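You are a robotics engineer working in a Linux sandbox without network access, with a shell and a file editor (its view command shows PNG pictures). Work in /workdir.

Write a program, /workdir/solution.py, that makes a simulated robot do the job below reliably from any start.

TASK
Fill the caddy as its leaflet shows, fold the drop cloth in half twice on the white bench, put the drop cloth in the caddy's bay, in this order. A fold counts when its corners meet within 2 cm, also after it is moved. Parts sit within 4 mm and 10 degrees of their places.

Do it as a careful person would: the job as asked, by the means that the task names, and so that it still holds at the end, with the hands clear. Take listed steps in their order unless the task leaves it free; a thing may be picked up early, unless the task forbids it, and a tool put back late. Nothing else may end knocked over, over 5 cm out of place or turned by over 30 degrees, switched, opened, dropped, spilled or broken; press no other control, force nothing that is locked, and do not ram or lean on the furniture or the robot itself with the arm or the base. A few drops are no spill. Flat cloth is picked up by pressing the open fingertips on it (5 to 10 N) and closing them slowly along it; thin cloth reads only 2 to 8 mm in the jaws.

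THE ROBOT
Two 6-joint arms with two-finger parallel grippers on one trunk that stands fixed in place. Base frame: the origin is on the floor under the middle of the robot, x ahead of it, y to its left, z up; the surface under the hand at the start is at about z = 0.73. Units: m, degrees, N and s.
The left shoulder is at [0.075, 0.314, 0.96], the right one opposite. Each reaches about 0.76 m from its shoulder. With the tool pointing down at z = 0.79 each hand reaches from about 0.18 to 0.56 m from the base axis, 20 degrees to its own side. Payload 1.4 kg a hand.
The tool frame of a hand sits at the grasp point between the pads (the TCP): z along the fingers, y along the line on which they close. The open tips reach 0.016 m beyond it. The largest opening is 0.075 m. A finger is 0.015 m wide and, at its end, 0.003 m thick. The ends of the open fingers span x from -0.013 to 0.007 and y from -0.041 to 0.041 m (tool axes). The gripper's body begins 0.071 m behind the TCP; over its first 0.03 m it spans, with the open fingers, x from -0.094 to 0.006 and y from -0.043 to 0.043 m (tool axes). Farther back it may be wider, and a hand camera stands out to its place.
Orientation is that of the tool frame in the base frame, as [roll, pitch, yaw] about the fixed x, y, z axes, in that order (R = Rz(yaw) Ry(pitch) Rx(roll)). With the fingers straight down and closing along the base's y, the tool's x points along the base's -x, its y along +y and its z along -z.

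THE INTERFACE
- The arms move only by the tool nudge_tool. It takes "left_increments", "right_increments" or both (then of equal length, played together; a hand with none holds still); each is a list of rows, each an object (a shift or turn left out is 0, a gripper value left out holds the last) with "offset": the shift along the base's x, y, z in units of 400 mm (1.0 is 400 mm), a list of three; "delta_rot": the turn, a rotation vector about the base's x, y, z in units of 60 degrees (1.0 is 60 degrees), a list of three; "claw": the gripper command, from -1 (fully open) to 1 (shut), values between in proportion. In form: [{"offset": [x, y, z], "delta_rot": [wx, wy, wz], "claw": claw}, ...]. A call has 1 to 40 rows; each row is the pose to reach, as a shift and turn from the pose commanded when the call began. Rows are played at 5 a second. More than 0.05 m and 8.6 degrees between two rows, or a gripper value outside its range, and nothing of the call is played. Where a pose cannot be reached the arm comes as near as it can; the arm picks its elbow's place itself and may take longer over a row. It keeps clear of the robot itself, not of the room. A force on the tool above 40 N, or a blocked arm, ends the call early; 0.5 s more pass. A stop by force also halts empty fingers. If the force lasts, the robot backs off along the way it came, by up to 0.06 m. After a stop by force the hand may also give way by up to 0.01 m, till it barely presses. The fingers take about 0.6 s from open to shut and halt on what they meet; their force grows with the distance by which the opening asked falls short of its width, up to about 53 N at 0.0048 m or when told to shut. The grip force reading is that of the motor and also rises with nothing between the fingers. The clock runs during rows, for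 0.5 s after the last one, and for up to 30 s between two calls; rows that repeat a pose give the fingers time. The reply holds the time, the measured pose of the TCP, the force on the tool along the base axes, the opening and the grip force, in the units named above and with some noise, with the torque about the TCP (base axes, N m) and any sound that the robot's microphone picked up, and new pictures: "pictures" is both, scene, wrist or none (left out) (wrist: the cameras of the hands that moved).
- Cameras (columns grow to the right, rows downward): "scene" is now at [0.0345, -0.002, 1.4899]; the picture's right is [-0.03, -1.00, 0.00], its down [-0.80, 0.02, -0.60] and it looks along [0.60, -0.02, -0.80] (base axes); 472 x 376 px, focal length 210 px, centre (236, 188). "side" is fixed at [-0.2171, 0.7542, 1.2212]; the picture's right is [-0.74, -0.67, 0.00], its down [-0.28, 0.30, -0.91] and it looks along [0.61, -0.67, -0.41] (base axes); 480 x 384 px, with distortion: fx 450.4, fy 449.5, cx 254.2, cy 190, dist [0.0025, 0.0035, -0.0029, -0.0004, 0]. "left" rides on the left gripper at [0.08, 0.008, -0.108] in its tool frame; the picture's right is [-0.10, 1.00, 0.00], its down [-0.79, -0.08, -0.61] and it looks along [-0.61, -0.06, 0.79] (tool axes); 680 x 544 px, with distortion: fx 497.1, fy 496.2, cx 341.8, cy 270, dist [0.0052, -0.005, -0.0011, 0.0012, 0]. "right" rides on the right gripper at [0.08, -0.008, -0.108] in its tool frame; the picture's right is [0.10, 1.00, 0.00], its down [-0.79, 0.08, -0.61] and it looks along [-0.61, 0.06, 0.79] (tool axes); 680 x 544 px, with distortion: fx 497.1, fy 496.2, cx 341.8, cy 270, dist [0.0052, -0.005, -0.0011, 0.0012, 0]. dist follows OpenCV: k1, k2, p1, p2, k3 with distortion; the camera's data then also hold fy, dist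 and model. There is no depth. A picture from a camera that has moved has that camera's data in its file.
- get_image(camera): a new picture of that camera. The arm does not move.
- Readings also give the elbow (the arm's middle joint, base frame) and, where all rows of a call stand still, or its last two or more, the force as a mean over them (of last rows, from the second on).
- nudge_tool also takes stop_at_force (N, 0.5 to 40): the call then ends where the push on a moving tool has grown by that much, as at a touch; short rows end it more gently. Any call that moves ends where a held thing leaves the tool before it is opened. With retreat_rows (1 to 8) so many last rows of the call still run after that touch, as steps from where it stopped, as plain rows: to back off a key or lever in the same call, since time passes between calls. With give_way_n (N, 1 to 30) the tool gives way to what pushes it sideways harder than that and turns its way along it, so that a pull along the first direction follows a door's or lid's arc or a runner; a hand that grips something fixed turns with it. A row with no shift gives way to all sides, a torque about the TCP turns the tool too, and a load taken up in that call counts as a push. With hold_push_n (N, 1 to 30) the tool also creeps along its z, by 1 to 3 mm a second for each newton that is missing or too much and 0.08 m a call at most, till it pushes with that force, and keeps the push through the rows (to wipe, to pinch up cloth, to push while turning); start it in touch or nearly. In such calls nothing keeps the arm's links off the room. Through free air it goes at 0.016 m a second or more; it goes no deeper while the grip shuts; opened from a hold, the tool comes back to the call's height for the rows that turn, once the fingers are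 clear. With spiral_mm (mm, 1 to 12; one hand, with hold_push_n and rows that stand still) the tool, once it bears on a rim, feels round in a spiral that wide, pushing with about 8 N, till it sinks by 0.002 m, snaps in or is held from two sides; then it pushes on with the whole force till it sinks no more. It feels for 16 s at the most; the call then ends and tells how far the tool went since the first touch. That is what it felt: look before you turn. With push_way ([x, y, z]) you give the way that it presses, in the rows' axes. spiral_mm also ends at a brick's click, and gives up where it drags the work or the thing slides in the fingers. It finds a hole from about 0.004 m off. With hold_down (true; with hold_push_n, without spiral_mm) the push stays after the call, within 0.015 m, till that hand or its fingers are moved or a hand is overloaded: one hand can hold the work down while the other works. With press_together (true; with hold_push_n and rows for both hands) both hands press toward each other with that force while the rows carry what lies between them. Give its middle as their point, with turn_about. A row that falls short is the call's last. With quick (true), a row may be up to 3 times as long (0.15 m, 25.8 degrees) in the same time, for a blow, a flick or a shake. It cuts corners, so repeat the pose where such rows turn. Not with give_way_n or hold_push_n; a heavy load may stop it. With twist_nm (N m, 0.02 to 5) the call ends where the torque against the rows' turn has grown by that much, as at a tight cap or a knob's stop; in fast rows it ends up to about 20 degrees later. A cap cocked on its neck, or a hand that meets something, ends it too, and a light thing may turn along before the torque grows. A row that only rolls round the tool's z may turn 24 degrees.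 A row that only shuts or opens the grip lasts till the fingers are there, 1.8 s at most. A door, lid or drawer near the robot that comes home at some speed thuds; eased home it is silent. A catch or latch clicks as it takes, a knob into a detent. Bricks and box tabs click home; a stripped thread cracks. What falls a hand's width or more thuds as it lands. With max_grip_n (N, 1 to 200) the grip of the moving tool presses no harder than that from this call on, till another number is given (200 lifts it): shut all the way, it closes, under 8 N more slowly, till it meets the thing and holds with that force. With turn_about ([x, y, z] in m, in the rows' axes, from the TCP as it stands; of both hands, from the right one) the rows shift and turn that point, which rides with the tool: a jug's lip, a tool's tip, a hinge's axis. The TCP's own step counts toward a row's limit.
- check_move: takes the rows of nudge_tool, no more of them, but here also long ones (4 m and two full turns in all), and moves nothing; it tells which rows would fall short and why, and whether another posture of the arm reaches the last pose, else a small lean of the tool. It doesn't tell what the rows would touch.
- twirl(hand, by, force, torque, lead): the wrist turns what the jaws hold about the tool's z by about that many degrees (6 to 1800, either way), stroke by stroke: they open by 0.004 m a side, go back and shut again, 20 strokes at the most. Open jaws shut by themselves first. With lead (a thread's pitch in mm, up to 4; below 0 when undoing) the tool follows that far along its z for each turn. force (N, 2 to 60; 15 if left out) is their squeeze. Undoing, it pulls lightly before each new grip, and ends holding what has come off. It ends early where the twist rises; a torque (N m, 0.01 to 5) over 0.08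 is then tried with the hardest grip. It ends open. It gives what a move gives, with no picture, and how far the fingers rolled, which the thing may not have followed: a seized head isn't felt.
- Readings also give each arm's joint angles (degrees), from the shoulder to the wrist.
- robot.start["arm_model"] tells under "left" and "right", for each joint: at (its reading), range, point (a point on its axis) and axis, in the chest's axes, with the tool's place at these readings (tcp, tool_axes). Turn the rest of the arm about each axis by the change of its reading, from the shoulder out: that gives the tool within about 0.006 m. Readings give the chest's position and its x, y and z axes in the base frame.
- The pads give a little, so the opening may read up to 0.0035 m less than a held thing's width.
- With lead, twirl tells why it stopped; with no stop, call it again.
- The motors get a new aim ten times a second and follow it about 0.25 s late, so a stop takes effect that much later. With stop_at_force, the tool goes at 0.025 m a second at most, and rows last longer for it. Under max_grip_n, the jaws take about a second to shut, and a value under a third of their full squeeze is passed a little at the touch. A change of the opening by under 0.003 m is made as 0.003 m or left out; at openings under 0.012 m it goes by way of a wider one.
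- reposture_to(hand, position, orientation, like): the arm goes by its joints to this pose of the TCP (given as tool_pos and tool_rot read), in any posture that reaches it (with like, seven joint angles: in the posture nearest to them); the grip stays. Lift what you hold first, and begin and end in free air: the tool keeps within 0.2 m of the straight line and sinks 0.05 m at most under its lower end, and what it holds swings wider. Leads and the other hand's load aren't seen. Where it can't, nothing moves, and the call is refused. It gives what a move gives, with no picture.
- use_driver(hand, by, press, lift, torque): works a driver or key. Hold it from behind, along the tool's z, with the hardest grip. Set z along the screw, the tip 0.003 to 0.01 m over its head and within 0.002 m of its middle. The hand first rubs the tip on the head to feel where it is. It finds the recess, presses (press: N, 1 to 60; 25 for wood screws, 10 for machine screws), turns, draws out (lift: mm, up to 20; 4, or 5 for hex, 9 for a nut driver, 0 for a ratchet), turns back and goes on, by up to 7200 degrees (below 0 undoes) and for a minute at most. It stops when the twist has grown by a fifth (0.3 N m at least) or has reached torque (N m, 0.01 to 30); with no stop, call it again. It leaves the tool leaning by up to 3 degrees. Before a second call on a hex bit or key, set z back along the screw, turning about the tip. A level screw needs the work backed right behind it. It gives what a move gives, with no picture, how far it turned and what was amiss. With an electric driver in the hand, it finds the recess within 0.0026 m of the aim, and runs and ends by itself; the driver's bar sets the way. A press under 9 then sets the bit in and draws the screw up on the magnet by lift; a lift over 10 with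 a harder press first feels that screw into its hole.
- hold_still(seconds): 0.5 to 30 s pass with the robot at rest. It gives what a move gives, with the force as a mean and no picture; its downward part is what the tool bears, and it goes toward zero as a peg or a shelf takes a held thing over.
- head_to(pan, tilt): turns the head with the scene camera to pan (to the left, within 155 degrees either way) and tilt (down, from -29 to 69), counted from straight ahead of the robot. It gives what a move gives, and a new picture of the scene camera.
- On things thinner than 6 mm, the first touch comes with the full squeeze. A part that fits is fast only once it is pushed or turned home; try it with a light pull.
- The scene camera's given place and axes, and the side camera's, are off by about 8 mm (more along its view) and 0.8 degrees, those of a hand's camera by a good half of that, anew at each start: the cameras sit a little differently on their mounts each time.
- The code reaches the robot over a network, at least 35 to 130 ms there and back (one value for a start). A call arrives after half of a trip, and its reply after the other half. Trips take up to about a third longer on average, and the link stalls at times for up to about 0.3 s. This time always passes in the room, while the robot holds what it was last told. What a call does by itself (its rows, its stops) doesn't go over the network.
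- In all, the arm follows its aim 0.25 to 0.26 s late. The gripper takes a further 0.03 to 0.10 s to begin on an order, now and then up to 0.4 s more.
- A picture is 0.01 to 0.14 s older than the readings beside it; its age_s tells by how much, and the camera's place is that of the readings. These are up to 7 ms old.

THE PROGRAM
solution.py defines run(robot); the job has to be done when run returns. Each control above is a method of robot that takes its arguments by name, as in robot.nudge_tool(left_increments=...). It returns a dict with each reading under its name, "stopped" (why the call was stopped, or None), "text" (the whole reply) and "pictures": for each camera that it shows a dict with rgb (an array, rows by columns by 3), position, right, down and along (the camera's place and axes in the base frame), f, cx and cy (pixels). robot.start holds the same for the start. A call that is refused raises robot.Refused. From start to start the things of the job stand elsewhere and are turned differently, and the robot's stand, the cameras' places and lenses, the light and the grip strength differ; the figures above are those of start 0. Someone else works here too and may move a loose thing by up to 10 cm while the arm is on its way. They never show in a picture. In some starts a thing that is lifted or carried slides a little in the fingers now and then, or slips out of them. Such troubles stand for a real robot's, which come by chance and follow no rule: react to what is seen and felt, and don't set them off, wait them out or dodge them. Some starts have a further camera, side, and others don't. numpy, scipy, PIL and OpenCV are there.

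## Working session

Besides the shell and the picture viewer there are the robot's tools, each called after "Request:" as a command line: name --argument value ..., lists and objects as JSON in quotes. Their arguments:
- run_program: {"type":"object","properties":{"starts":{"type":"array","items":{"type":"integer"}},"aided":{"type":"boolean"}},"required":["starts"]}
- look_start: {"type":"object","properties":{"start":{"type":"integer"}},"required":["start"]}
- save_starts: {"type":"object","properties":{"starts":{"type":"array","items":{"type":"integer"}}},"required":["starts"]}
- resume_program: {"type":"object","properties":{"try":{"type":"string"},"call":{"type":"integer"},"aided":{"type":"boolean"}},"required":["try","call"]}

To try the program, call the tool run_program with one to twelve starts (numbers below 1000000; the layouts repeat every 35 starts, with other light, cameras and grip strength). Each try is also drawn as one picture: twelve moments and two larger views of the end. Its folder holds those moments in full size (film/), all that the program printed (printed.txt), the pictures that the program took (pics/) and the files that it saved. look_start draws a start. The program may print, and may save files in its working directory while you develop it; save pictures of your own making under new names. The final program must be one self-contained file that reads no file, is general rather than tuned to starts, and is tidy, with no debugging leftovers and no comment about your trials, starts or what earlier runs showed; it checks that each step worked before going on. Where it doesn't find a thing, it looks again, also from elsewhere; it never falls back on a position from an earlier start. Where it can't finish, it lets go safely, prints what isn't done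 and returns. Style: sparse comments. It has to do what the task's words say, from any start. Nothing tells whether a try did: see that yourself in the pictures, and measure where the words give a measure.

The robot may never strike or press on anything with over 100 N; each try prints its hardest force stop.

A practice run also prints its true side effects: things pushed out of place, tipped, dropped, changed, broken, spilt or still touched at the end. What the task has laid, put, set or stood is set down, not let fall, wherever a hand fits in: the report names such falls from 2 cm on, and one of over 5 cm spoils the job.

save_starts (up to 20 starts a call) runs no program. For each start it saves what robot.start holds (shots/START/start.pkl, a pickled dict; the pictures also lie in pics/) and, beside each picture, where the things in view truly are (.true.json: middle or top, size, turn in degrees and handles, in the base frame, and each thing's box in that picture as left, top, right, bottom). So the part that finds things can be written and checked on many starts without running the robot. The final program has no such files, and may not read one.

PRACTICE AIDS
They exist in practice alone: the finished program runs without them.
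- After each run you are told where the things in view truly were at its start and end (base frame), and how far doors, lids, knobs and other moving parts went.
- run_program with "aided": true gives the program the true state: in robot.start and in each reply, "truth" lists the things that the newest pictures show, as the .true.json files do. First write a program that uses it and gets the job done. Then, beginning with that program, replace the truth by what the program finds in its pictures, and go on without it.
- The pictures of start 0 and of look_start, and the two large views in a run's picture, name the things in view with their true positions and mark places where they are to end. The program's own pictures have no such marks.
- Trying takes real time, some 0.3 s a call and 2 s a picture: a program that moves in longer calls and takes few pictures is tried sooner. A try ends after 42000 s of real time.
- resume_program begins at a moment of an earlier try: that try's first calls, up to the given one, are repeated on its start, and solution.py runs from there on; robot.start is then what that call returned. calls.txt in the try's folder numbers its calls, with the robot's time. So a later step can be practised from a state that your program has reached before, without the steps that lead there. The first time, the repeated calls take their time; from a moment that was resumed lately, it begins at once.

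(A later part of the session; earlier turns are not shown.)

```bash
cd /workdir; for s in 1 2 3 5 7 8 12 13 15 16 19; do echo "== $s"; grep -E ">>| over |Error|Trouble:|Blocked:" runs/030_start$s/log.txt | cut -c1-170 | grep -v "carried 3 "; done
```

```text
== 1
   >> 3 t12 located Sheet [ 0.3993 -0.0159  0.0118] share 0.92 [[0.3,1.3],[0.3,0.7],[-2.7,0.1],[-0.7,-3.3]] 
   8 t18 over ['[-1.6,-2.8,7.0]', '[0.7,-0.1,8.5]']
   >> 13 t27 pinched w [2.2,2.2] moved [[22,0],[22,-3],[-18,-3],[-19,4]]
   >> 19 t44 carried 12 w [2.2,2.2] 300 [[119,92,1],[-119,-88,1],[-118,-92,0],[118,88,-1]] z 1
   >> 24 t57 located Half [ 0.3557  0.0722 -0.9272] share 0.87 [[2.9,2.4],[4.8,-1.0],[8.0,-3.3],[4.7,-0.1]] 
   28 t62 over ['[-1.0,-0.2,9.1]']
   >> 34 t71 pinched w [2.2,24.3] moved [[-29,-37],[-13,19],[-4,4],[-2,-3]]
   40 t81 over ['[-0.3,-1.0,8.7]']
   >> 46 t90 pinched w [2.2,1.9] moved [[7,-1],[15,-5],[14,-4],[5,1]]
   >> 52 t106 carried 12 w [2.2,1.9] 166 [[-71,18,-2],[-67,10,3],[50,-91,0],[88,63,-2]] z 1
   >> 56 t114 located Quarter [ 0.35   -0.0321 -0.0847] share 0.67 [[-1.5,-4.0],[3.3,-12.7],[129.9,-102.7],[154.9,54.2]] 167
   >> 64 t134 corners 0 w [2.2,2.6] 169 [[47,-5,-25],[46,-12,-25],[14,-166,9],[-59,-55,97]]
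   >> 71 t141 corners 0.008 w [2.2,2.2] 169 [[47,-2,-31],[47,-12,-31],[16,-164,4],[-60,-52,90]]
   >> 78 t149 corners 0.016 w [2.2,2.2] 169 [[50,-5,-36],[50,-13,-35],[19,-165,0],[-57,-53,85]]
<run_path>.Trouble: the fingers do not get all corners of the cloth
== 2
   >> 3 t13 located Sheet [0.4483 0.0349 0.02  ] share 0.89 [[2.4,1.7],[0.6,1.1],[-2.4,-2.1],[1.4,-5.5]] 
   8 t19 over ['[0.3,-0.8,7.5]', '[-1.2,0.6,8.2]']
   >> 13 t27 pinched w [2.2,2.2] moved [[33,10],[17,7],[-20,0],[-31,7]]
   >> 19 t46 carried 12 w [2.2,2.2] 312 [[128,90,0],[-117,-80,1],[-121,-98,1],[110,88,-1]] z 1
   >> 24 t59 located Half [ 0.3653  0.0808 -0.9681] share 0.83 [[4.8,0.2],[6.6,-3.9],[18.4,-16.7],[-3.1,-15.0]] 
   29 t65 over ['[0.1,0.2,9.2]']
   >> 35 t78 pinched w [2.5,24.1] moved [[-29,-34],[-14,18],[-16,16],[-20,-24]]
   41 t88 over ['[1.6,-0.5,8.6]']
   >> 47 t101 pinched w [2.5,2.5] moved [[10,0],[24,0],[23,1],[8,2]]
   >> 53 t116 carried 12 w [2.5,2.5] 40 [[0,16,-2],[-2,-2,3],[7,-24,-2],[-5,11,0]] z 1
   >> 57 t130 located Quarter [ 0.3617  0.0035 -0.2573] share 0.68 [[2.4,1.8],[4.3,-16.4],[18.7,-35.3],[-1.1,-4.4]] 40
   >> 65 t153 corners 0 w [2.5,4.5] 38 [[45,7,-31],[45,-6,-36],[57,-29,-33],[45,4,-32]]
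   >> 75 t182 carried 11 w [24.4,4.5] 35 [[-11,8,-10],[2,5,14],[10,-17,-12],[-2,4,9]] z 14
   >> 78 t186 bench  w [24.4,25.5] 35 [[-9,6,1],[-2,6,5],[16,-16,-9],[-5,4,3]] z 1
   >> 81 t188 corners again w [24.4,4.2] 35 [[43,15,-30],[48,-5,-27],[73,16,-13],[46,12,-29]]
   >> 88 t217 carried 11 w [24.4,3.9] 32 [[9,-6,6],[-3,-4,3],[-14,9,-10],[8,0,1]] z 21
   >> 91 t221 BAY 48 [[-84,99,7],[-93,77,14],[-100,56,22],[-91,91,7]]
   >> 93 t225 located Quarter [ 0.6413 -0.2184  3.7698] share 0.80 [[-12.6,12.8],[5.7,-2.8],[23.6,-15.6],[-6.8,3.8]] 48
== 3
   >> 3 t14 located Sheet [ 0.49   -0.0174 -0.0064] share 0.94 [[-0.6,1.3],[1.1,0.7],[-1.9,2.3],[-1.6,-1.1]] 
   8 t22 over ['[0.2,-1.4,6.1]', '[0.0,-0.3,7.0]']
   >> 13 t30 pinched w [2.1,2.1] moved [[19,1],[18,-2],[-20,-3],[-24,4]]
   >> 19 t48 carried 12 w [2.1,2.1] 298 [[118,91,10],[-119,-85,-8],[-117,-93,-9],[118,87,5]] z 2
   >> 24 t62 located Half [ 0.3603  0.0788 -0.9226] share 0.80 [[8.8,-1.1],[5.8,-0.9],[13.4,-4.2],[11.9,-3.5]] 
   29 t68 over ['[-0.1,-0.5,10.5]']
   >> 35 t76 pinched w [4.2,23.9] moved [[-15,-20],[-20,39],[-14,21],[-13,-18]]
   41 t87 over ['[-0.3,-0.2,8.1]']
   >> 49 t103 pinched w [4.2,2.1] moved [[10,3],[7,0],[6,2],[9,3]]
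   >> 55 t118 carried 12 w [4.2,2.1] 28 [[6,0,-3],[-13,15,-1],[3,-9,4],[5,-7,-2]] z 1
   >> 59 t126 located Quarter [ 0.3436  0.0139 -0.3748] share 0.83 [[24.0,-5.6],[1.3,0.6],[24.5,-15.1],[26.6,-12.1]] 28
   >> 67 t156 corners 0 w [3.9,4.9] 28 [[34,-12,-13],[23,0,-31],[37,-14,-19],[35,-18,-14]]
   >> 77 t185 carried 11 w [23.9,4.9] 41 [[8,-7,-12],[-15,17,13],[3,-4,6],[4,-7,-7]] z 6
   >> 80 t189 bench  w [23.9,25.7] 38 [[11,-5,-6],[-16,14,12],[-2,-4,-1],[6,-6,-5]] z 1
   >> 83 t192 corners again w [23.9,3.9] 40 [[49,9,-2],[26,-5,-30],[49,-4,-13],[49,10,-8]]
   >> 89 t211 carried 11 w [23.9,3.9] 38 [[-1,-2,-14],[-7,12,21],[7,-6,4],[0,-5,-10]] z 11
   >> 92 t214 BAY 30 [[-77,53,7],[-70,81,12],[-83,57,14],[-81,54,9]]
   >> 94 t219 located Quarter [ 0.3267 -0.3704  0.156 ] share 0.74 [[28.5,-14.3],[3.7,0.9],[22.8,-18.4],[26.9,-18.1]] 30
== 5
   >> 3 t13 located Sheet [ 0.4559  0.1208 -0.0135] share 0.89 [[0.8,1.1],[2.7,0.5],[-0.3,2.4],[-0.2,-1.0]] 
   8 t20 over ['[0.8,-0.9,7.7]', '[0.1,-1.2,9.0]']
   >> 13 t28 pinched w [2.3,2.3] moved [[18,0],[19,-4],[-22,-4],[-22,3]]
   >> 19 t46 carried 12 w [2.3,2.3] 299 [[116,95,1],[-117,-92,1],[-116,-94,0],[118,91,-1]] z 1
   >> 24 t57 located Half [ 0.3487  0.1238 -0.9042] share 0.81 [[2.6,1.9],[4.8,-1.4],[7.8,-2.5],[6.9,0.9]] 
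   29 t64 over ['[-3.5,-2.1,7.7]']
   >> 37 t75 pinched w [4.0,24.4] moved [[-11,-18],[-10,22],[-11,20],[-10,-17]]
   43 t85 over ['[-2.5,0.3,8.4]']
   >> 49 t92 pinched w [4.0,3.0] moved [[11,0],[25,-3],[23,-2],[9,0]]
   >> 55 t107 carried 12 w [4.0,2.6] 16 [[1,9,-3],[-4,-1,3],[0,-6,2],[2,-1,-1]] z 1
   >> 59 t120 located Quarter [ 0.368  -0.0317 -0.2419] share 0.88 [[6.5,11.8],[2.5,2.6],[6.5,-1.6],[10.5,3.4]] 14
   >> 67 t141 corners 0 w [3.6,5.0] 20 [[37,10,-9],[30,-4,-22],[40,-1,-16],[36,5,-9]]
   >> 77 t170 carried 11 w [23.4,4.6] 29 [[0,-1,-13],[-2,7,15],[3,-4,8],[-1,-1,-10]] z 5
   >> 80 t173 bench  w [23.4,25.7] 23 [[6,-2,-7],[-7,6,10],[-2,-2,2],[4,-2,-5]] z 1
   >> 83 t175 corners again w [23.4,4.0] 27 [[38,14,-6],[31,-5,-24],[40,-2,-18],[40,9,-10]]
   >> 89 t196 carried 11 w [23.4,4.0] 25 [[-3,5,-10],[9,-4,10],[-2,-4,5],[-3,4,-6]] z 38
   >> 92 t200 BAY 13 [[73,-82,7],[69,-93,13],[75,-87,12],[73,-84,9]]
   >> 94 t202 located Quarter [ 0.4626 -0.2982  4.7478] share 0.99 [[10.3,-11.7],[0.6,-5.2],[4.3,-12.4],[8.3,-11.6]] 13
== 7
   >> 3 t13 located Sheet [ 0.4262  0.0588 -0.0364] share 0.87 [[0.7,-2.8],[0.8,0.3],[-0.9,2.6],[-2.9,-1.6]] 
   8 t20 over ['[1.7,0.7,6.8]', '[0.6,-1.1,8.5]']
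   >> 13 t27 pinched w [2.2,2.2] moved [[21,-2],[21,-3],[-19,-5],[-19,3]]
   >> 19 t45 carried 12 w [2.2,2.2] 299 [[109,102,1],[-113,-98,2],[-112,-100,0],[115,96,-1]] z 1
   >> 25 t64 located Half [ 0.3379  0.0778 -0.8505] share 0.90 [[1.7,2.0],[2.7,-2.1],[4.9,-2.6],[9.5,1.9]] 
   28 t69 over ['[-0.3,0.7,9.8]']
   >> 34 t76 pinched w [3.2,24.3] moved [[-12,-20],[-11,20],[-11,20],[-11,-18]]
   38 t85 over ['[0.3,-0.1,9.0]']
   >> 44 t97 pinched w [3.2,3.2] moved [[10,1],[26,-1],[23,3],[10,1]]
   >> 50 t112 carried 12 w [3.2,3.2] 13 [[-1,7,-3],[-3,-4,3],[0,-4,1],[4,0,-2]] z 1
   >> 54 t119 located Quarter [ 0.3538 -0.0112 -0.1556] share 0.83 [[1.9,16.5],[-0.2,5.0],[3.7,5.7],[7.0,10.3]] 13
   >> 62 t141 corners 0 w [3.2,4.5] 25 [[20,17,-11],[24,-5,-20],[27,-6,-18],[28,-1,-10]]
   >> 72 t169 carried 11 w [24.3,4.5] 23 [[-6,-1,-13],[-1,3,9],[2,1,8],[4,-2,-4]] z 12
   >> 75 t172 bench  w [24.3,25.6] 16 [[-1,-2,-9],[-2,2,6],[0,-1,5],[2,0,-4]] z 5
   >> 78 t175 corners again w [24.3,4.2] 23 [[20,15,-13],[19,-7,-21],[22,-7,-20],[25,-1,-13]]
   >> 84 t192 carried 11 w [24.3,4.2] 23 [[-12,0,-10],[3,3,7],[5,1,6],[4,-3,-3]] z 27
   >> 87 t195 BAY 7 [[57,-86,7],[56,-86,14],[60,-85,13],[57,-84,9]]
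   >> 89 t200 located Quarter [ 0.3828 -0.3597  6.4624] share 0.95 [[2.1,1.5],[2.3,2.5],[1.6,-1.5],[4.1,1.1]] 7
== 8
   >> 3 t13 located Sheet [0.4459 0.0451 0.086 ] share 0.79 [[-0.8,-0.6],[-4.6,-0.9],[-6.6,-5.3],[-3.2,-10.0]] 
   8 t20 over ['[-0.9,-0.5,7.6]', '[-0.3,-0.2,7.8]']
   >> 13 t29 pinched w [2.3,1.8] moved [[18,-1],[19,-5],[-16,-5],[-20,4]]
   >> 19 t46 carried 12 w [2.3,1.6] 329 [[126,104,3],[-119,-65,-2],[-113,-122,0],[105,82,-2]] z 1
   >> 24 t59 located Half [ 0.3579  0.1225 -0.9752] share 0.88 [[3.6,-1.3],[6.6,-4.5],[57.2,-31.4],[10.1,-31.0]] 
   27 t64 over ['[-0.1,0.5,9.1]']
   >> 33 t73 pinched w [2.3,23.5] moved [[-23,-43],[-17,23],[0,0],[0,0]]
   39 t84 over ['[0.6,-0.2,8.6]']
   >> 45 t93 pinched w [2.3,1.8] moved [[4,6],[9,-3],[14,3],[8,2]]
   >> 51 t109 carried 12 w [2.3,1.8] 200 [[-67,41,-4],[-72,11,10],[62,-112,-1],[78,59,-4]] z 1
   >> 55 t118 located Quarter [ 0.3399 -0.0362 -0.2349] share 0.69 [[-3.7,37.6],[-1.3,2.1],[157.8,-81.9],[131.3,87.6]] 201
   >> 62 t134 corners 0 w [2.3,2.3] 189 [[32,10,-25],[37,-6,-26],[9,-173,16],[-59,-35,93]]
   >> 68 t141 corners 0.008 w [2.3,2.3] 192 [[30,13,-30],[38,-6,-31],[10,-174,12],[-60,-34,86]]
   >> 74 t147 corners 0.016 w [2.3,2.1] 195 [[36,16,-36],[45,4,-33],[16,-173,8],[-55,-33,81]]
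<run_path>.Trouble: the fingers do not get all corners of the cloth
== 12
   >> 3 t12 located Sheet [0.455  0.0346 0.019 ] share 0.78 [[-1.4,-0.4],[-3.5,-1.0],[-6.5,-4.5],[-2.5,-7.9]] 
   8 t19 over ['[-1.1,-0.4,7.8]', '[-0.0,0.1,7.6]']
   >> 13 t27 pinched w [2.2,2.2] moved [[21,2],[20,-1],[-19,-5],[-18,3]]
   >> 19 t45 carried 12 w [2.2,2.2] 299 [[116,95,1],[-118,-90,2],[-117,-93,0],[120,88,-1]] z 1
   >> 24 t56 located Half [ 0.3529  0.0775 -0.9089] share 0.81 [[2.7,-0.3],[4.9,-4.3],[7.9,-5.4],[11.4,-2.0]] 
   29 t63 over ['[-0.8,2.2,8.8]']
   >> 35 t75 pinched w [2.8,24.2] moved [[-14,-20],[-16,24],[-16,22],[-13,-17]]
   40 t85 over ['[0.3,-0.1,8.5]']
   >> 46 t98 pinched w [2.8,2.0] moved [[13,1],[9,-1],[8,-1],[11,1]]
   >> 52 t114 carried 12 w [2.6,1.8] 26 [[-1,15,-2],[-8,5,3],[0,-11,1],[9,-9,-2]] z 1
   >> 56 t122 located Quarter [ 0.3334 -0.0363 -0.2631] share 0.75 [[7.7,13.8],[3.6,2.3],[15.5,-11.0],[23.7,-6.7]] 26
   >> 63 t143 corners 0 w [2.6,4.4] 23 [[37,7,-10],[26,-4,-28],[39,-9,-18],[36,-10,-9]]
   >> 73 t176 carried 11 w [23.6,4.6] 30 [[-7,-3,-17],[-9,7,11],[6,0,9],[10,-3,-5]] z 11
   >> 76 t179 bench  w [23.6,25.6] 27 [[3,0,-8],[-10,7,10],[0,-4,4],[8,-3,-8]] z 2
   >> 79 t187 corners again w [23.6,4.2] 31 [[31,18,-10],[24,-4,-28],[38,-3,-19],[35,16,-7]]
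   >> 85 t205 carried 11 w [23.6,4.2] 44 [[-17,16,-16],[4,5,17],[9,-10,8],[5,-10,-10]] z 20
   >> 88 t208 BAY 29 [[49,-95,7],[61,-97,28],[74,-89,20],[73,-79,13]]
   >> 90 t213 located Quarter [ 0.4325 -0.4106  6.4305] share 0.92 [[-1.5,25.5],[-6.2,14.1],[-1.1,0.2],[8.8,-1.2]] 29
== 13
   >> 3 t14 located Sheet [ 0.4409  0.1409 -0.0016] share 0.94 [[-1.4,-0.9],[1.4,-1.5],[-1.6,1.5],[-2.4,-1.9]] 
   8 t20 over ['[-0.2,-0.9,7.5]', '[-0.1,-1.2,8.2]']
   >> 13 t28 pinched w [2.2,2.2] moved [[20,1],[18,-2],[-21,-6],[-18,1]]
   >> 19 t47 carried 12 w [2.2,2.2] 299 [[117,94,0],[-118,-90,2],[-116,-94,0],[118,90,-1]] z 1
   >> 24 t59 located Half [ 0.351   0.1984 -0.9032] share 0.89 [[4.7,-1.7],[3.3,-5.1],[7.7,-6.0],[8.5,-3.4]] 
   29 t66 over ['[1.5,1.4,9.9]']
   >> 35 t78 pinched w [4.0,24.3] moved [[-31,-41],[-13,22],[-14,21],[-14,-17]]
   39 t87 over ['[0.3,-0.2,9.0]']
   >> 47 t102 pinched w [4.0,4.7] moved [[10,5],[12,-1],[14,-1],[10,3]]
   >> 53 t119 carried 12 w [3.7,4.7] 26 [[-8,11,-1],[-6,-2,2],[1,-5,1],[13,-4,-1]] z 1
   >> 57 t128 located Quarter [ 0.356   0.0403 -0.059 ] share 0.96 [[0.5,16.4],[1.3,2.4],[9.5,-0.1],[21.4,1.6]] 26
   >> 65 t150 corners 0 w [3.7,4.7] 19 [[9,4,-18],[14,1,-18],[21,3,-8],[16,4,0]]
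   >> 75 t179 carried 11 w [23.8,5.0] 19 [[-8,2,3],[-4,-1,5],[4,-3,-1],[8,3,-8]] z 12
   >> 78 t183 bench  w [23.8,16.0] 21 [[-6,3,2],[-6,-1,4],[2,-4,0],[11,2,-8]] z 10
   >> 81 t185 corners again w [23.8,4.0] 21 [[6,0,-18],[9,-3,-21],[15,-1,-14],[16,-1,-2]]
<run_path>.Blocked: the hands were stopped with the cloth
== 15
   >> 3 t13 located Sheet [0.4508 0.034  0.0099] share 0.85 [[0.4,0.3],[2.2,-0.3],[-0.8,1.4],[-0.6,-2.0]] 
   8 t19 over ['[0.0,1.3,8.0]', '[0.7,0.4,8.0]']
   >> 13 t27 pinched w [2.3,2.3] moved [[20,0],[19,-2],[-21,-3],[-23,4]]
   >> 19 t47 carried 12 w [2.3,2.3] 300 [[119,92,0],[-120,-87,1],[-119,-91,0],[120,87,-2]] z 1
   >> 24 t59 located Half [ 0.3586  0.0812 -0.9317] share 0.83 [[3.1,-1.5],[4.7,-5.3],[8.5,-6.9],[7.7,-3.7]] 
   29 t66 over ['[2.9,0.4,10.5]']
   >> 35 t73 pinched w [2.3,24.3] moved [[-11,-18],[-12,22],[-4,8],[-3,-4]]
   41 t84 over ['[0.8,2.9,8.0]']
   >> 47 t98 pinched w [2.3,2.7] moved [[11,3],[20,-3],[21,-3],[11,2]]
   >> 53 t113 carried 12 w [2.3,2.3] 105 [[-36,15,-1],[-43,5,-1],[33,-62,3],[46,42,-1]] z 1
   >> 57 t126 located Quarter [ 0.3492 -0.0044 -0.2048] share 0.80 [[6.8,14.6],[2.3,2.3],[90.4,-45.1],[82.9,59.8]] 105
   >> 65 t148 corners 0 w [2.3,3.4] 109 [[33,6,-12],[35,-4,-18],[19,-96,5],[-23,-7,54]]
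   >> 72 t160 corners 0.008 w [2.3,3.8] 108 [[33,10,-15],[36,-2,-22],[19,-96,2],[-25,-9,49]]
   >> 78 t170 corners 0.016 w [2.3,4.9] 108 [[45,10,-22],[46,6,-29],[29,-94,-6],[-15,-7,42]]
   >> 88 t199 carried 11 w [24.3,3.4] 99 [[-42,-9,9],[-43,-7,24],[47,-1,-16],[39,16,-16]] z 1
   >> 91 t203 bench  w [24.3,26.2] 110 [[-55,-4,3],[-47,-12,11],[55,-1,-6],[47,16,-6]] z 1
   >> 94 t206 corners again w [24.3,3.4] 105 [[27,17,-35],[34,8,-36],[64,-28,53],[45,-27,51]]
   >> 100 t227 carried 11 w [24.3,3.4] 96 [[-23,38,12],[-27,28,17],[4,-51,-14],[46,-15,-14]] z 7
   >> 103 t230 BAY 98 [[-82,88,7],[-86,82,7],[-70,-10,7],[-21,14,7]]
   >> 105 t233 located Quarter [ 0.3212 -0.2542 -0.9539] share 0.60 [[6.4,-41.0],[11.0,-46.6],[101.9,-64.8],[97.2,-10.3]] 98
== 16
   >> 3 t12 located Sheet [ 0.4589 -0.0121  0.0284] share 0.78 [[-0.7,2.9],[-3.5,2.3],[-6.5,-2.1],[-1.8,-5.6]] 
   8 t20 over ['[-1.2,-1.1,6.2]', '[-0.8,0.3,8.1]']
   >> 13 t34 pinched w [2.2,2.2] moved [[19,0],[22,-3],[-18,-2],[-20,5]]
   >> 19 t52 carried 12 w [2.2,2.2] 300 [[117,94,1],[-120,-86,1],[-119,-91,0],[123,83,-1]] z 1
   >> 24 t64 located Half [ 0.3524  0.0555 -0.9186] share 0.85 [[2.2,4.5],[1.4,1.5],[6.8,-1.3],[14.6,2.8]] 
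   29 t71 over ['[11.7,2.1,17.2]']
   >> 35 t84 pinched w [3.8,24.4] moved [[-15,-21],[-12,24],[-12,21],[-14,-19]]
   39 t93 over ['[0.4,0.9,9.2]']
   >> 45 t102 pinched w [3.8,2.5] moved [[16,2],[18,-2],[16,-1],[15,0]]
   >> 51 t120 carried 12 w [3.6,2.4] 32 [[3,5,-1],[-14,4,1],[-5,-5,0],[17,-5,-1]] z 1
   >> 55 t138 located Quarter [ 0.3431 -0.0395 -0.1655] share 0.88 [[18.7,6.2],[1.9,3.2],[12.7,-6.1],[34.4,-2.2]] 33
   >> 63 t161 corners 0 w [3.6,4.8] 26 [[32,-1,-5],[31,-5,-25],[39,-4,-15],[29,-17,-2]]
   >> 73 t190 carried 11 w [23.7,4.8] 34 [[2,1,-9],[-7,2,20],[-4,-4,0],[10,2,-9]] z 4
   >> 76 t194 bench  w [23.7,25.8] 26 [[4,1,-3],[-13,2,6],[-4,-4,-3],[12,2,-2]] z 1
   >> 79 t196 corners again w [23.7,3.6] 29 [[34,15,-5],[32,-3,-25],[37,14,-16],[37,9,1]]
   >> 85 t214 carried 11 w [23.7,3.6] 29 [[2,1,-7],[-4,5,16],[-3,-4,3],[5,-1,-11]] z 18
   >> 88 t217 BAY 25 [[-68,65,7],[-68,80,11],[-74,70,9],[-68,56,7]]
   >> 90 t222 located Quarter [ 0.3538 -0.4316  0.1038] share 0.99 [[16.3,-3.6],[1.7,0.8],[9.9,-8.0],[25.1,-6.4]] 25
== 19
   >> 3 t13 located Sheet [0.4594 0.0319 0.0333] share 0.86 [[-0.3,-2.2],[1.2,-2.9],[-1.7,-1.6],[-1.3,-5.9]] 
   8 t21 over ['[-1.5,-3.7,6.0]', '[0.3,-0.8,6.5]']
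   >> 13 t29 pinched w [2.2,2.2] moved [[21,2],[18,0],[-22,-6],[-20,2]]
   >> 19 t47 carried 12 w [2.2,2.2] 300 [[119,91,0],[-119,-87,1],[-120,-91,0],[119,87,-2]] z 1
   >> 24 t60 located Half [ 0.3581  0.0815 -0.9359] share 0.87 [[2.9,-3.0],[4.9,-5.6],[8.3,-9.4],[6.2,-5.4]] 
   29 t67 over ['[1.8,1.8,9.6]']
   >> 35 t74 pinched w [2.2,24.0] moved [[-14,-22],[-11,20],[-4,8],[-4,-6]]
   39 t84 over ['[0.3,-0.2,9.7]']
   >> 45 t97 pinched w [2.2,1.9] moved [[11,1],[13,-1],[11,-3],[7,3]]
   >> 51 t112 carried 12 w [2.2,1.9] 197 [[-58,18,-1],[-64,14,0],[26,-108,2],[97,76,-1]] z 1
   >> 55 t122 located Quarter [ 0.3488 -0.0214 -0.2174] share 0.58 [[10.1,-7.3],[6.1,-12.3],[121.5,-110.7],[150.1,83.8]] 197
   >> 63 t139 corners 0 w [2.2,2.4] 197 [[35,-6,-17],[33,-1,-22],[13,-166,-4],[-76,-30,107]]
   >> 69 t146 corners 0.008 w [2.2,2.4] 197 [[48,-3,-25],[44,-4,-27],[23,-169,-12],[-64,-33,100]]
   >> 75 t152 corners 0.016 w [2.2,2.2] 197 [[52,-5,-31],[50,-2,-34],[27,-168,-18],[-59,-30,94]]
<run_path>.Trouble: the fingers do not get all corners of the cloth
```

```bash
cd /workdir; cat dev/lib.py dev/sheet.py dev/rec.py | cut -c1-260; ls runs/030_start5/pics | head -60; cat src/d_marks.py | sed -n 1,249p | grep -n "class \|^def "
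```

```text
import sys,glob,pickle,json,os,time
sys.path[:0]=['/workdir']
from tile import tile
for _f in sorted(glob.glob('/workdir/src/*.py')): exec(compile(open(_f).read(),_f,'exec'))
np.set_printoptions(precision=4,suppress=True,linewidth=170)
def bgr(a): return np.ascontiguousarray(np.clip(a,0,255).astype(np.uint8)[...,::-1])
def shot(s): return pickle.load(open(f'/workdir/shots/{s}/start.pkl','rb'))
def truth(s): return json.load(open(f'/workdir/shots/{s%35}/pics/000_scene.true.json'))['things']
def dots(v,uv,col=(255,0,255),r=1,k=1):
    for u in np.reshape(uv,(-1,2)):
        if np.abs(u).max()<5000: cv2.circle(v,(int(((u[0]+.5)*k-.5)*16),int(((u[1]+.5)*k-.5)*16)),int(16*r),col,-1,cv2.LINE_AA,4)
def rect(view,o,ex,ey,nx,ny):
    i,j=np.meshgrid(np.arange(nx),np.arange(ny))
    v,s=view.sample(view.project(np.asarray(o)+i[...,None]*np.asarray(ex)+j[...,None]*np.asarray(ey)));return v,s
def calls(run,pics=True):
    d=glob.glob(f'/workdir/runs/{run}')[0];out=[]
    with open(d+'/calls.pkl','rb') as f:
        while True:
            try:out.append(pickle.load(f))
            except (EOFError,pickle.UnpicklingError):break
    return out
def decode(r):
    r=dict(r)
    if r.get('pictures'):r['pictures']={c:{**p,'rgb':cv2.imdecode(p['rgb'],1)} for c,p in r['pictures'].items()}
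    return r
class EndOfLog(BaseException):pass
class Replay:
    class Refused(Exception):pass
    def __init__(s,run):s.c=calls(run);s.start=decode(s.c[0][2]);s.n=0;s.truth={};s._truth(s.start)
    def _truth(s,r):
        t=r.get('truth') or []
        if isinstance(t,dict):t=t.get('things',[])
        if t:s.fresh=t
        for x in t:s.truth[x['name']]=x
    def __getattr__(s,name):
        if name.startswith('_'):raise AttributeError(name)
        def call(**k):
            s.n+=1
            if s.n>=len(s.c) or s.c[s.n][0]!=name:raise EndOfLog(f'{s.n} wanted {name}')
            s._truth(s.c[s.n][2]);return decode(s.c[s.n][2])
        return call
def log(*a):print(*a)
def true_marks(s):
    T={t['name']:t for t in truth(s)};oc=np.array(T['drop cloth']['own_corners']);c=T['paint caddy'];b=T['brown project board']
    return Caddy([*c['centre'][:2],radians(c['yaw'])]),Board([*b['centre'][:2],radians(b['yaw'])]),Sheet([*oc.mean(0)[:2],bearing(oc[3]+oc[2]-oc[0]-oc[1])])
def gauge(world,s):
    "p,R taking true coordinates to the program's"
    A=np.array([m.frame[0] for m in true_marks(s)[:2]]);B=np.array([world.caddy.frame[0],world.board.frame[0]])
    R=about(UP,bearing(B[1]-B[0])-bearing(A[1]-A[0]));return B[1]-R@A[1],R
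def surveyed(run):
    w=Worker(Replay(run));w.world=w.overview();views=w.survey();return w,views
def saved(s):
    "world, views, true parts of a stored survey"
    d=pickle.load(open(f'/workdir/v/sv{s}.pkl','rb'));views=[]
    for e in d['views']:
        v=View.__new__(View);v.__dict__.update(e);v.image=v.image.astype(np.float32);v.blurs={};v.name=v.arm;views.append(v)
    p,R=d['gauge'];T={}
    for t in d['truth']:
        if 'pot' in t['name']:T[t['name'].split()[0]]=(R@np.array(t['centre'])+p,t['tilt'],t['yaw'])
    return World(*(k(p) for k,p in zip((Caddy,Board,Sheet),d['marks']))),views,T
def crop_part(P,f,size=200,what=None):
    v=P.view;uv=v.project(f.middle);r=(f.length*.55+.012)*497/norm(v.p-f.middle);M=np.array([[2*r/size,0,uv[0]-r],[0,2*r/size,uv[1]-r]])
    src=bgr(v.image) if what is None else bgr(np.repeat(what[...,None],3,2)*255)
    im=cv2.warpAffine(src,M,(size,size),flags=cv2.WARP_INVERSE_MAP|cv2.INTER_CUBIC)
    pts,_,fa=(POT if f.is_pot else BRUSH).contour(f.foot[None],f.axis[None],v.p);dots(im,(v.project(pts[0][fa[0]])-uv+r)*size/2/r,r=.8);return im
def arms_of(run):
    d=pickle.load(open(glob.glob(f'/workdir/runs/{run}')[0]+'/state.pkl','rb'));arms={}
    for s in d['arms']:
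        a=Arm.__new__(Arm);a.__dict__.update({'tilt':np.array([-.002*s['side'],.015,0]),'attempt':None,'failures':[],'shyness':0,**s});arms[a.name]=a
    w=World(*(k(p) for k,p in zip((Caddy,Board,Sheet),d['marks'])));w.arms=tuple(arms.values());return arms,w
def view_of(c,n,arms,cam=None):
    r=decode(c[n][2]);cam=cam or next(iter(r['pictures']));a=arms[cam];a.read(r);return View(r['pictures'][cam],a).hide_gripper()
def arms_from(s):
    d=pickle.load(open(f'/workdir/states/s{s}.pkl','rb'));arms={}
    for x in d['arms']:
        a=Arm.__new__(Arm);a.__dict__.update({'tilt':np.array([-.002*x['side'],.015,0]),'attempt':None,'failures':[],'shyness':0,**x});arms[a.name]=a
    w=World(*(k(p) for k,p in zip((Caddy,Board,Sheet),d['marks'])));w.arms=tuple(arms.values());return arms,w
# sheet.py run cam calls... -> /tmp/s.png ; cam may be a list like side,left ; crop via env CROP=x0,y0,x1,y1 (side/scene), K scale
exec(open('/workdir/dev/lib.py').read())
run,cams=sys.argv[1],sys.argv[2].split(',');C=calls(run);want=[int(x) for x in sys.argv[3:]]
crop=[int(x) for x in os.environ['CROP'].split(',')] if 'CROP' in os.environ else None
W=int(os.environ.get('W',400));ims=[]
for i in want:
    for j in range(i,len(C)):
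        p=C[j][2].get('pictures') or {}
        hit=[c for c in cams if c in p]
        if hit:
            for c in hit:
                im=cv2.imdecode(p[c]['rgb'],1)[...,::-1]
                if crop: im=im[crop[1]:crop[3],crop[0]:crop[2]]
                im=cv2.resize(im,(W,int(W*im.shape[0]/im.shape[1])),interpolation=cv2.INTER_CUBIC if W>im.shape[1] else cv2.INTER_AREA).copy()
                cv2.putText(im,f'{j} {c}',(4,16),0,.5,(0,0,255),2);ims.append(im)
            break
n=int(os.environ.get('N',4));h=max(i.shape[0] for i in ims)
out=np.zeros((h*((len(ims)+n-1)//n),W*n,3),np.uint8)
for k,im in enumerate(ims): out[h*(k//n):h*(k//n)+im.shape[0],W*(k%n):W*(k%n+1)]=im
cv2.imwrite(os.environ.get('O','/tmp/s.png'),out)


# ---- development harness (not part of the final program)
import os, pickle, time, traceback
np.set_printoptions(precision=4, suppress=True, linewidth=170)
START = int(os.getcwd().split('start')[-1]) if 'start' in os.getcwd() else -1
_LOG = None; LIMIT = 1e9
def log(*a):
    global _LOG
    if _LOG is None: _LOG = open('log.txt', 'w') if START >= 0 else __import__('sys').stdout
    print(*a, file=_LOG, flush=True)
class Recorder:
    def __init__(s, robot):
        s._r = robot; s.start = robot.start; s.Refused = robot.Refused; s.n = 0
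        s.f = open('calls.pkl', 'wb'); s._dump('start', {}, robot.start); s.truth = {}; s._truth(robot.start)
    def _truth(s, r):
        t = r.get('truth') or []
        if isinstance(t, dict): t = t.get('things', [])
        if t: s.fresh = t
        for x in t: s.truth[x['name']] = x
    def _dump(s, name, k, r):
        r = dict(r)
        if r.get('pictures'): r['pictures'] = {c: {**p, 'rgb': cv2.imencode('.png', np.asarray(p['rgb']), [cv2.IMWRITE_PNG_COMPRESSION, 1])[1]} for c, p in r['pictures'].items()}
        pickle.dump((name, k, r), s.f); s.f.flush()
    def __getattr__(s, name):
        def call(**k):
            r = getattr(s._r, name)(**k); s.n += 1; s._dump(name, k, r); s._truth(r)
            if r.get('time', 0) > LIMIT: raise TimeoutError
            return r
        return call
def state_of(w):
    return dict(arms=[{k: v for k, v in a.__dict__.items()} for a in w.arms], marks=[m.place for m in (w.world.caddy, w.world.board, w.world.sheet)],
                parts={k: (p.foot, p.axis) for k, p in w.world.parts.items()}, done=w.world.done)
def dump_state(w, name='state'):
    pickle.dump(state_of(w), open(f'{name}.pkl', 'wb')); log('state', name, 'after call', w.robot.n)
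def load_state(cls, robot, path):
    d = pickle.load(open(path, 'rb')); w = cls.__new__(cls); w.robot = robot; w.reply = robot.start; w.sightings = []
    w.left, w.right = w.arms = Arm.__new__(Arm), Arm.__new__(Arm)
    for a, s in zip(w.arms, d['arms']): a.__dict__.update({'tilt': np.array([-.002 * s['side'], .015, 0]), 'attempt': None, 'failures': [], 'shyness': 0, **s})
    w.world = World(*(k(p) for k, p in zip((Caddy, Board, Sheet), d['marks'])), w.arms)
    w.world.parts = {k: Part(k, *v) for k, v in d['parts'].items()}; w.world.done = d['done']
    return w
def corners_now(w, cams=('scene', 'side')):
    for c in cams:
        try: w.robot.get_image(camera=c)
        except Exception: pass
    t = w.robot.truth.get('drop cloth', {}); return np.array(t.get('own_corners', np.zeros((4, 3)))), t.get('top_z'), t.get('lies_open')
def note(w, tag, *arms):
    for a in arms or w.arms:
        p, R = a.pose(); log(w.robot.n, tag, a.name, 'p', p, 'pitch %.1f' % np.degrees(np.arccos(-R[2, 2])), 'F', a.force, 'w %.4f g %.1f' % (a.width, w.reply[a.name + '_grip_force']), 'stop', w.reply['stopped'])
STIFF = np.array([80, 80, 80, 10, 10, 10.])
def push_aim(a, F):
    p, R, o, ax = forward(a.base, a.q + a.offsets); tau = np.cross(ax, p + R[:, 2] * .014 - o) @ F
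    return a.q + a.lag[:, 0] + tau / STIFF + a.lag[:, 1] * np.clip(tau / STIFF / a.lag[:, 1], -1, 1)
def fresh_state(cls, robot):
    w = load_state(cls, robot, f'/workdir/states/s{START}.pkl')
    for a in w.arms:
        a.read(robot.start); a.forget_aim(); a.opening = OPEN; a.lag[:, 1] = radians([0.25, 1.1, 0.8, 0.6, 0.7, 0.7])
    if type(robot).__name__ == 'Fake': robot.arms = {a.name: a for a in w.arms}
    return w
if 'Fake' not in globals(): Fake = int
000_left.json
000_left.png
000_right.json
000_right.png
000_scene.json
000_scene.png
000_side.json
000_side.png
002_scene.json
002_scene.png
003_left.json
003_left.png
003_right.json
003_right.png
017_side.json
017_side.png
020_side.json
020_side.png
025_side.json
025_side.png
031_left.json
031_left.png
038_left.json
038_left.png
048_side.json
048_side.png
055_right.json
055_right.png
062_side.json
062_side.png
065_side.json
065_side.png
070_side.json
070_side.png
074_right.json
074_right.png
086_side.json
086_side.png
087_right.json
087_right.png
095_side.json
095_side.png
099_side.json
099_side.png
102_side.json
102_side.png
105_side.json
105_side.png
106_right.json
106_right.png
109_side.json
109_side.png
113_side.json
113_side.png
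116_side.json
116_side.png
117_right.json
117_right.png
12:def box_outline(eye, low, high, step, spacing=0.012):
22:def stripe_outline(eye, low, high, step, spacing):
28:class Landmark:
56:class Caddy(Landmark):
80:class Board(Landmark):
90:class Sheet(Landmark):
105:class Half(Landmark):
116:class Quarter(Landmark):
132:def sweep(mark, views, reach, step, yaws, gap):
142:def find_landmark(guess, view, yaws):
150:def adjust(sightings, arms, landmarks, scale):
182:def lock_on(view, marks, reach):
197:def calibrate_arm(arm, views, mark):
226:def sight(view, marks, reach=2):
237:def find_cloth(guess, views, reach):
```

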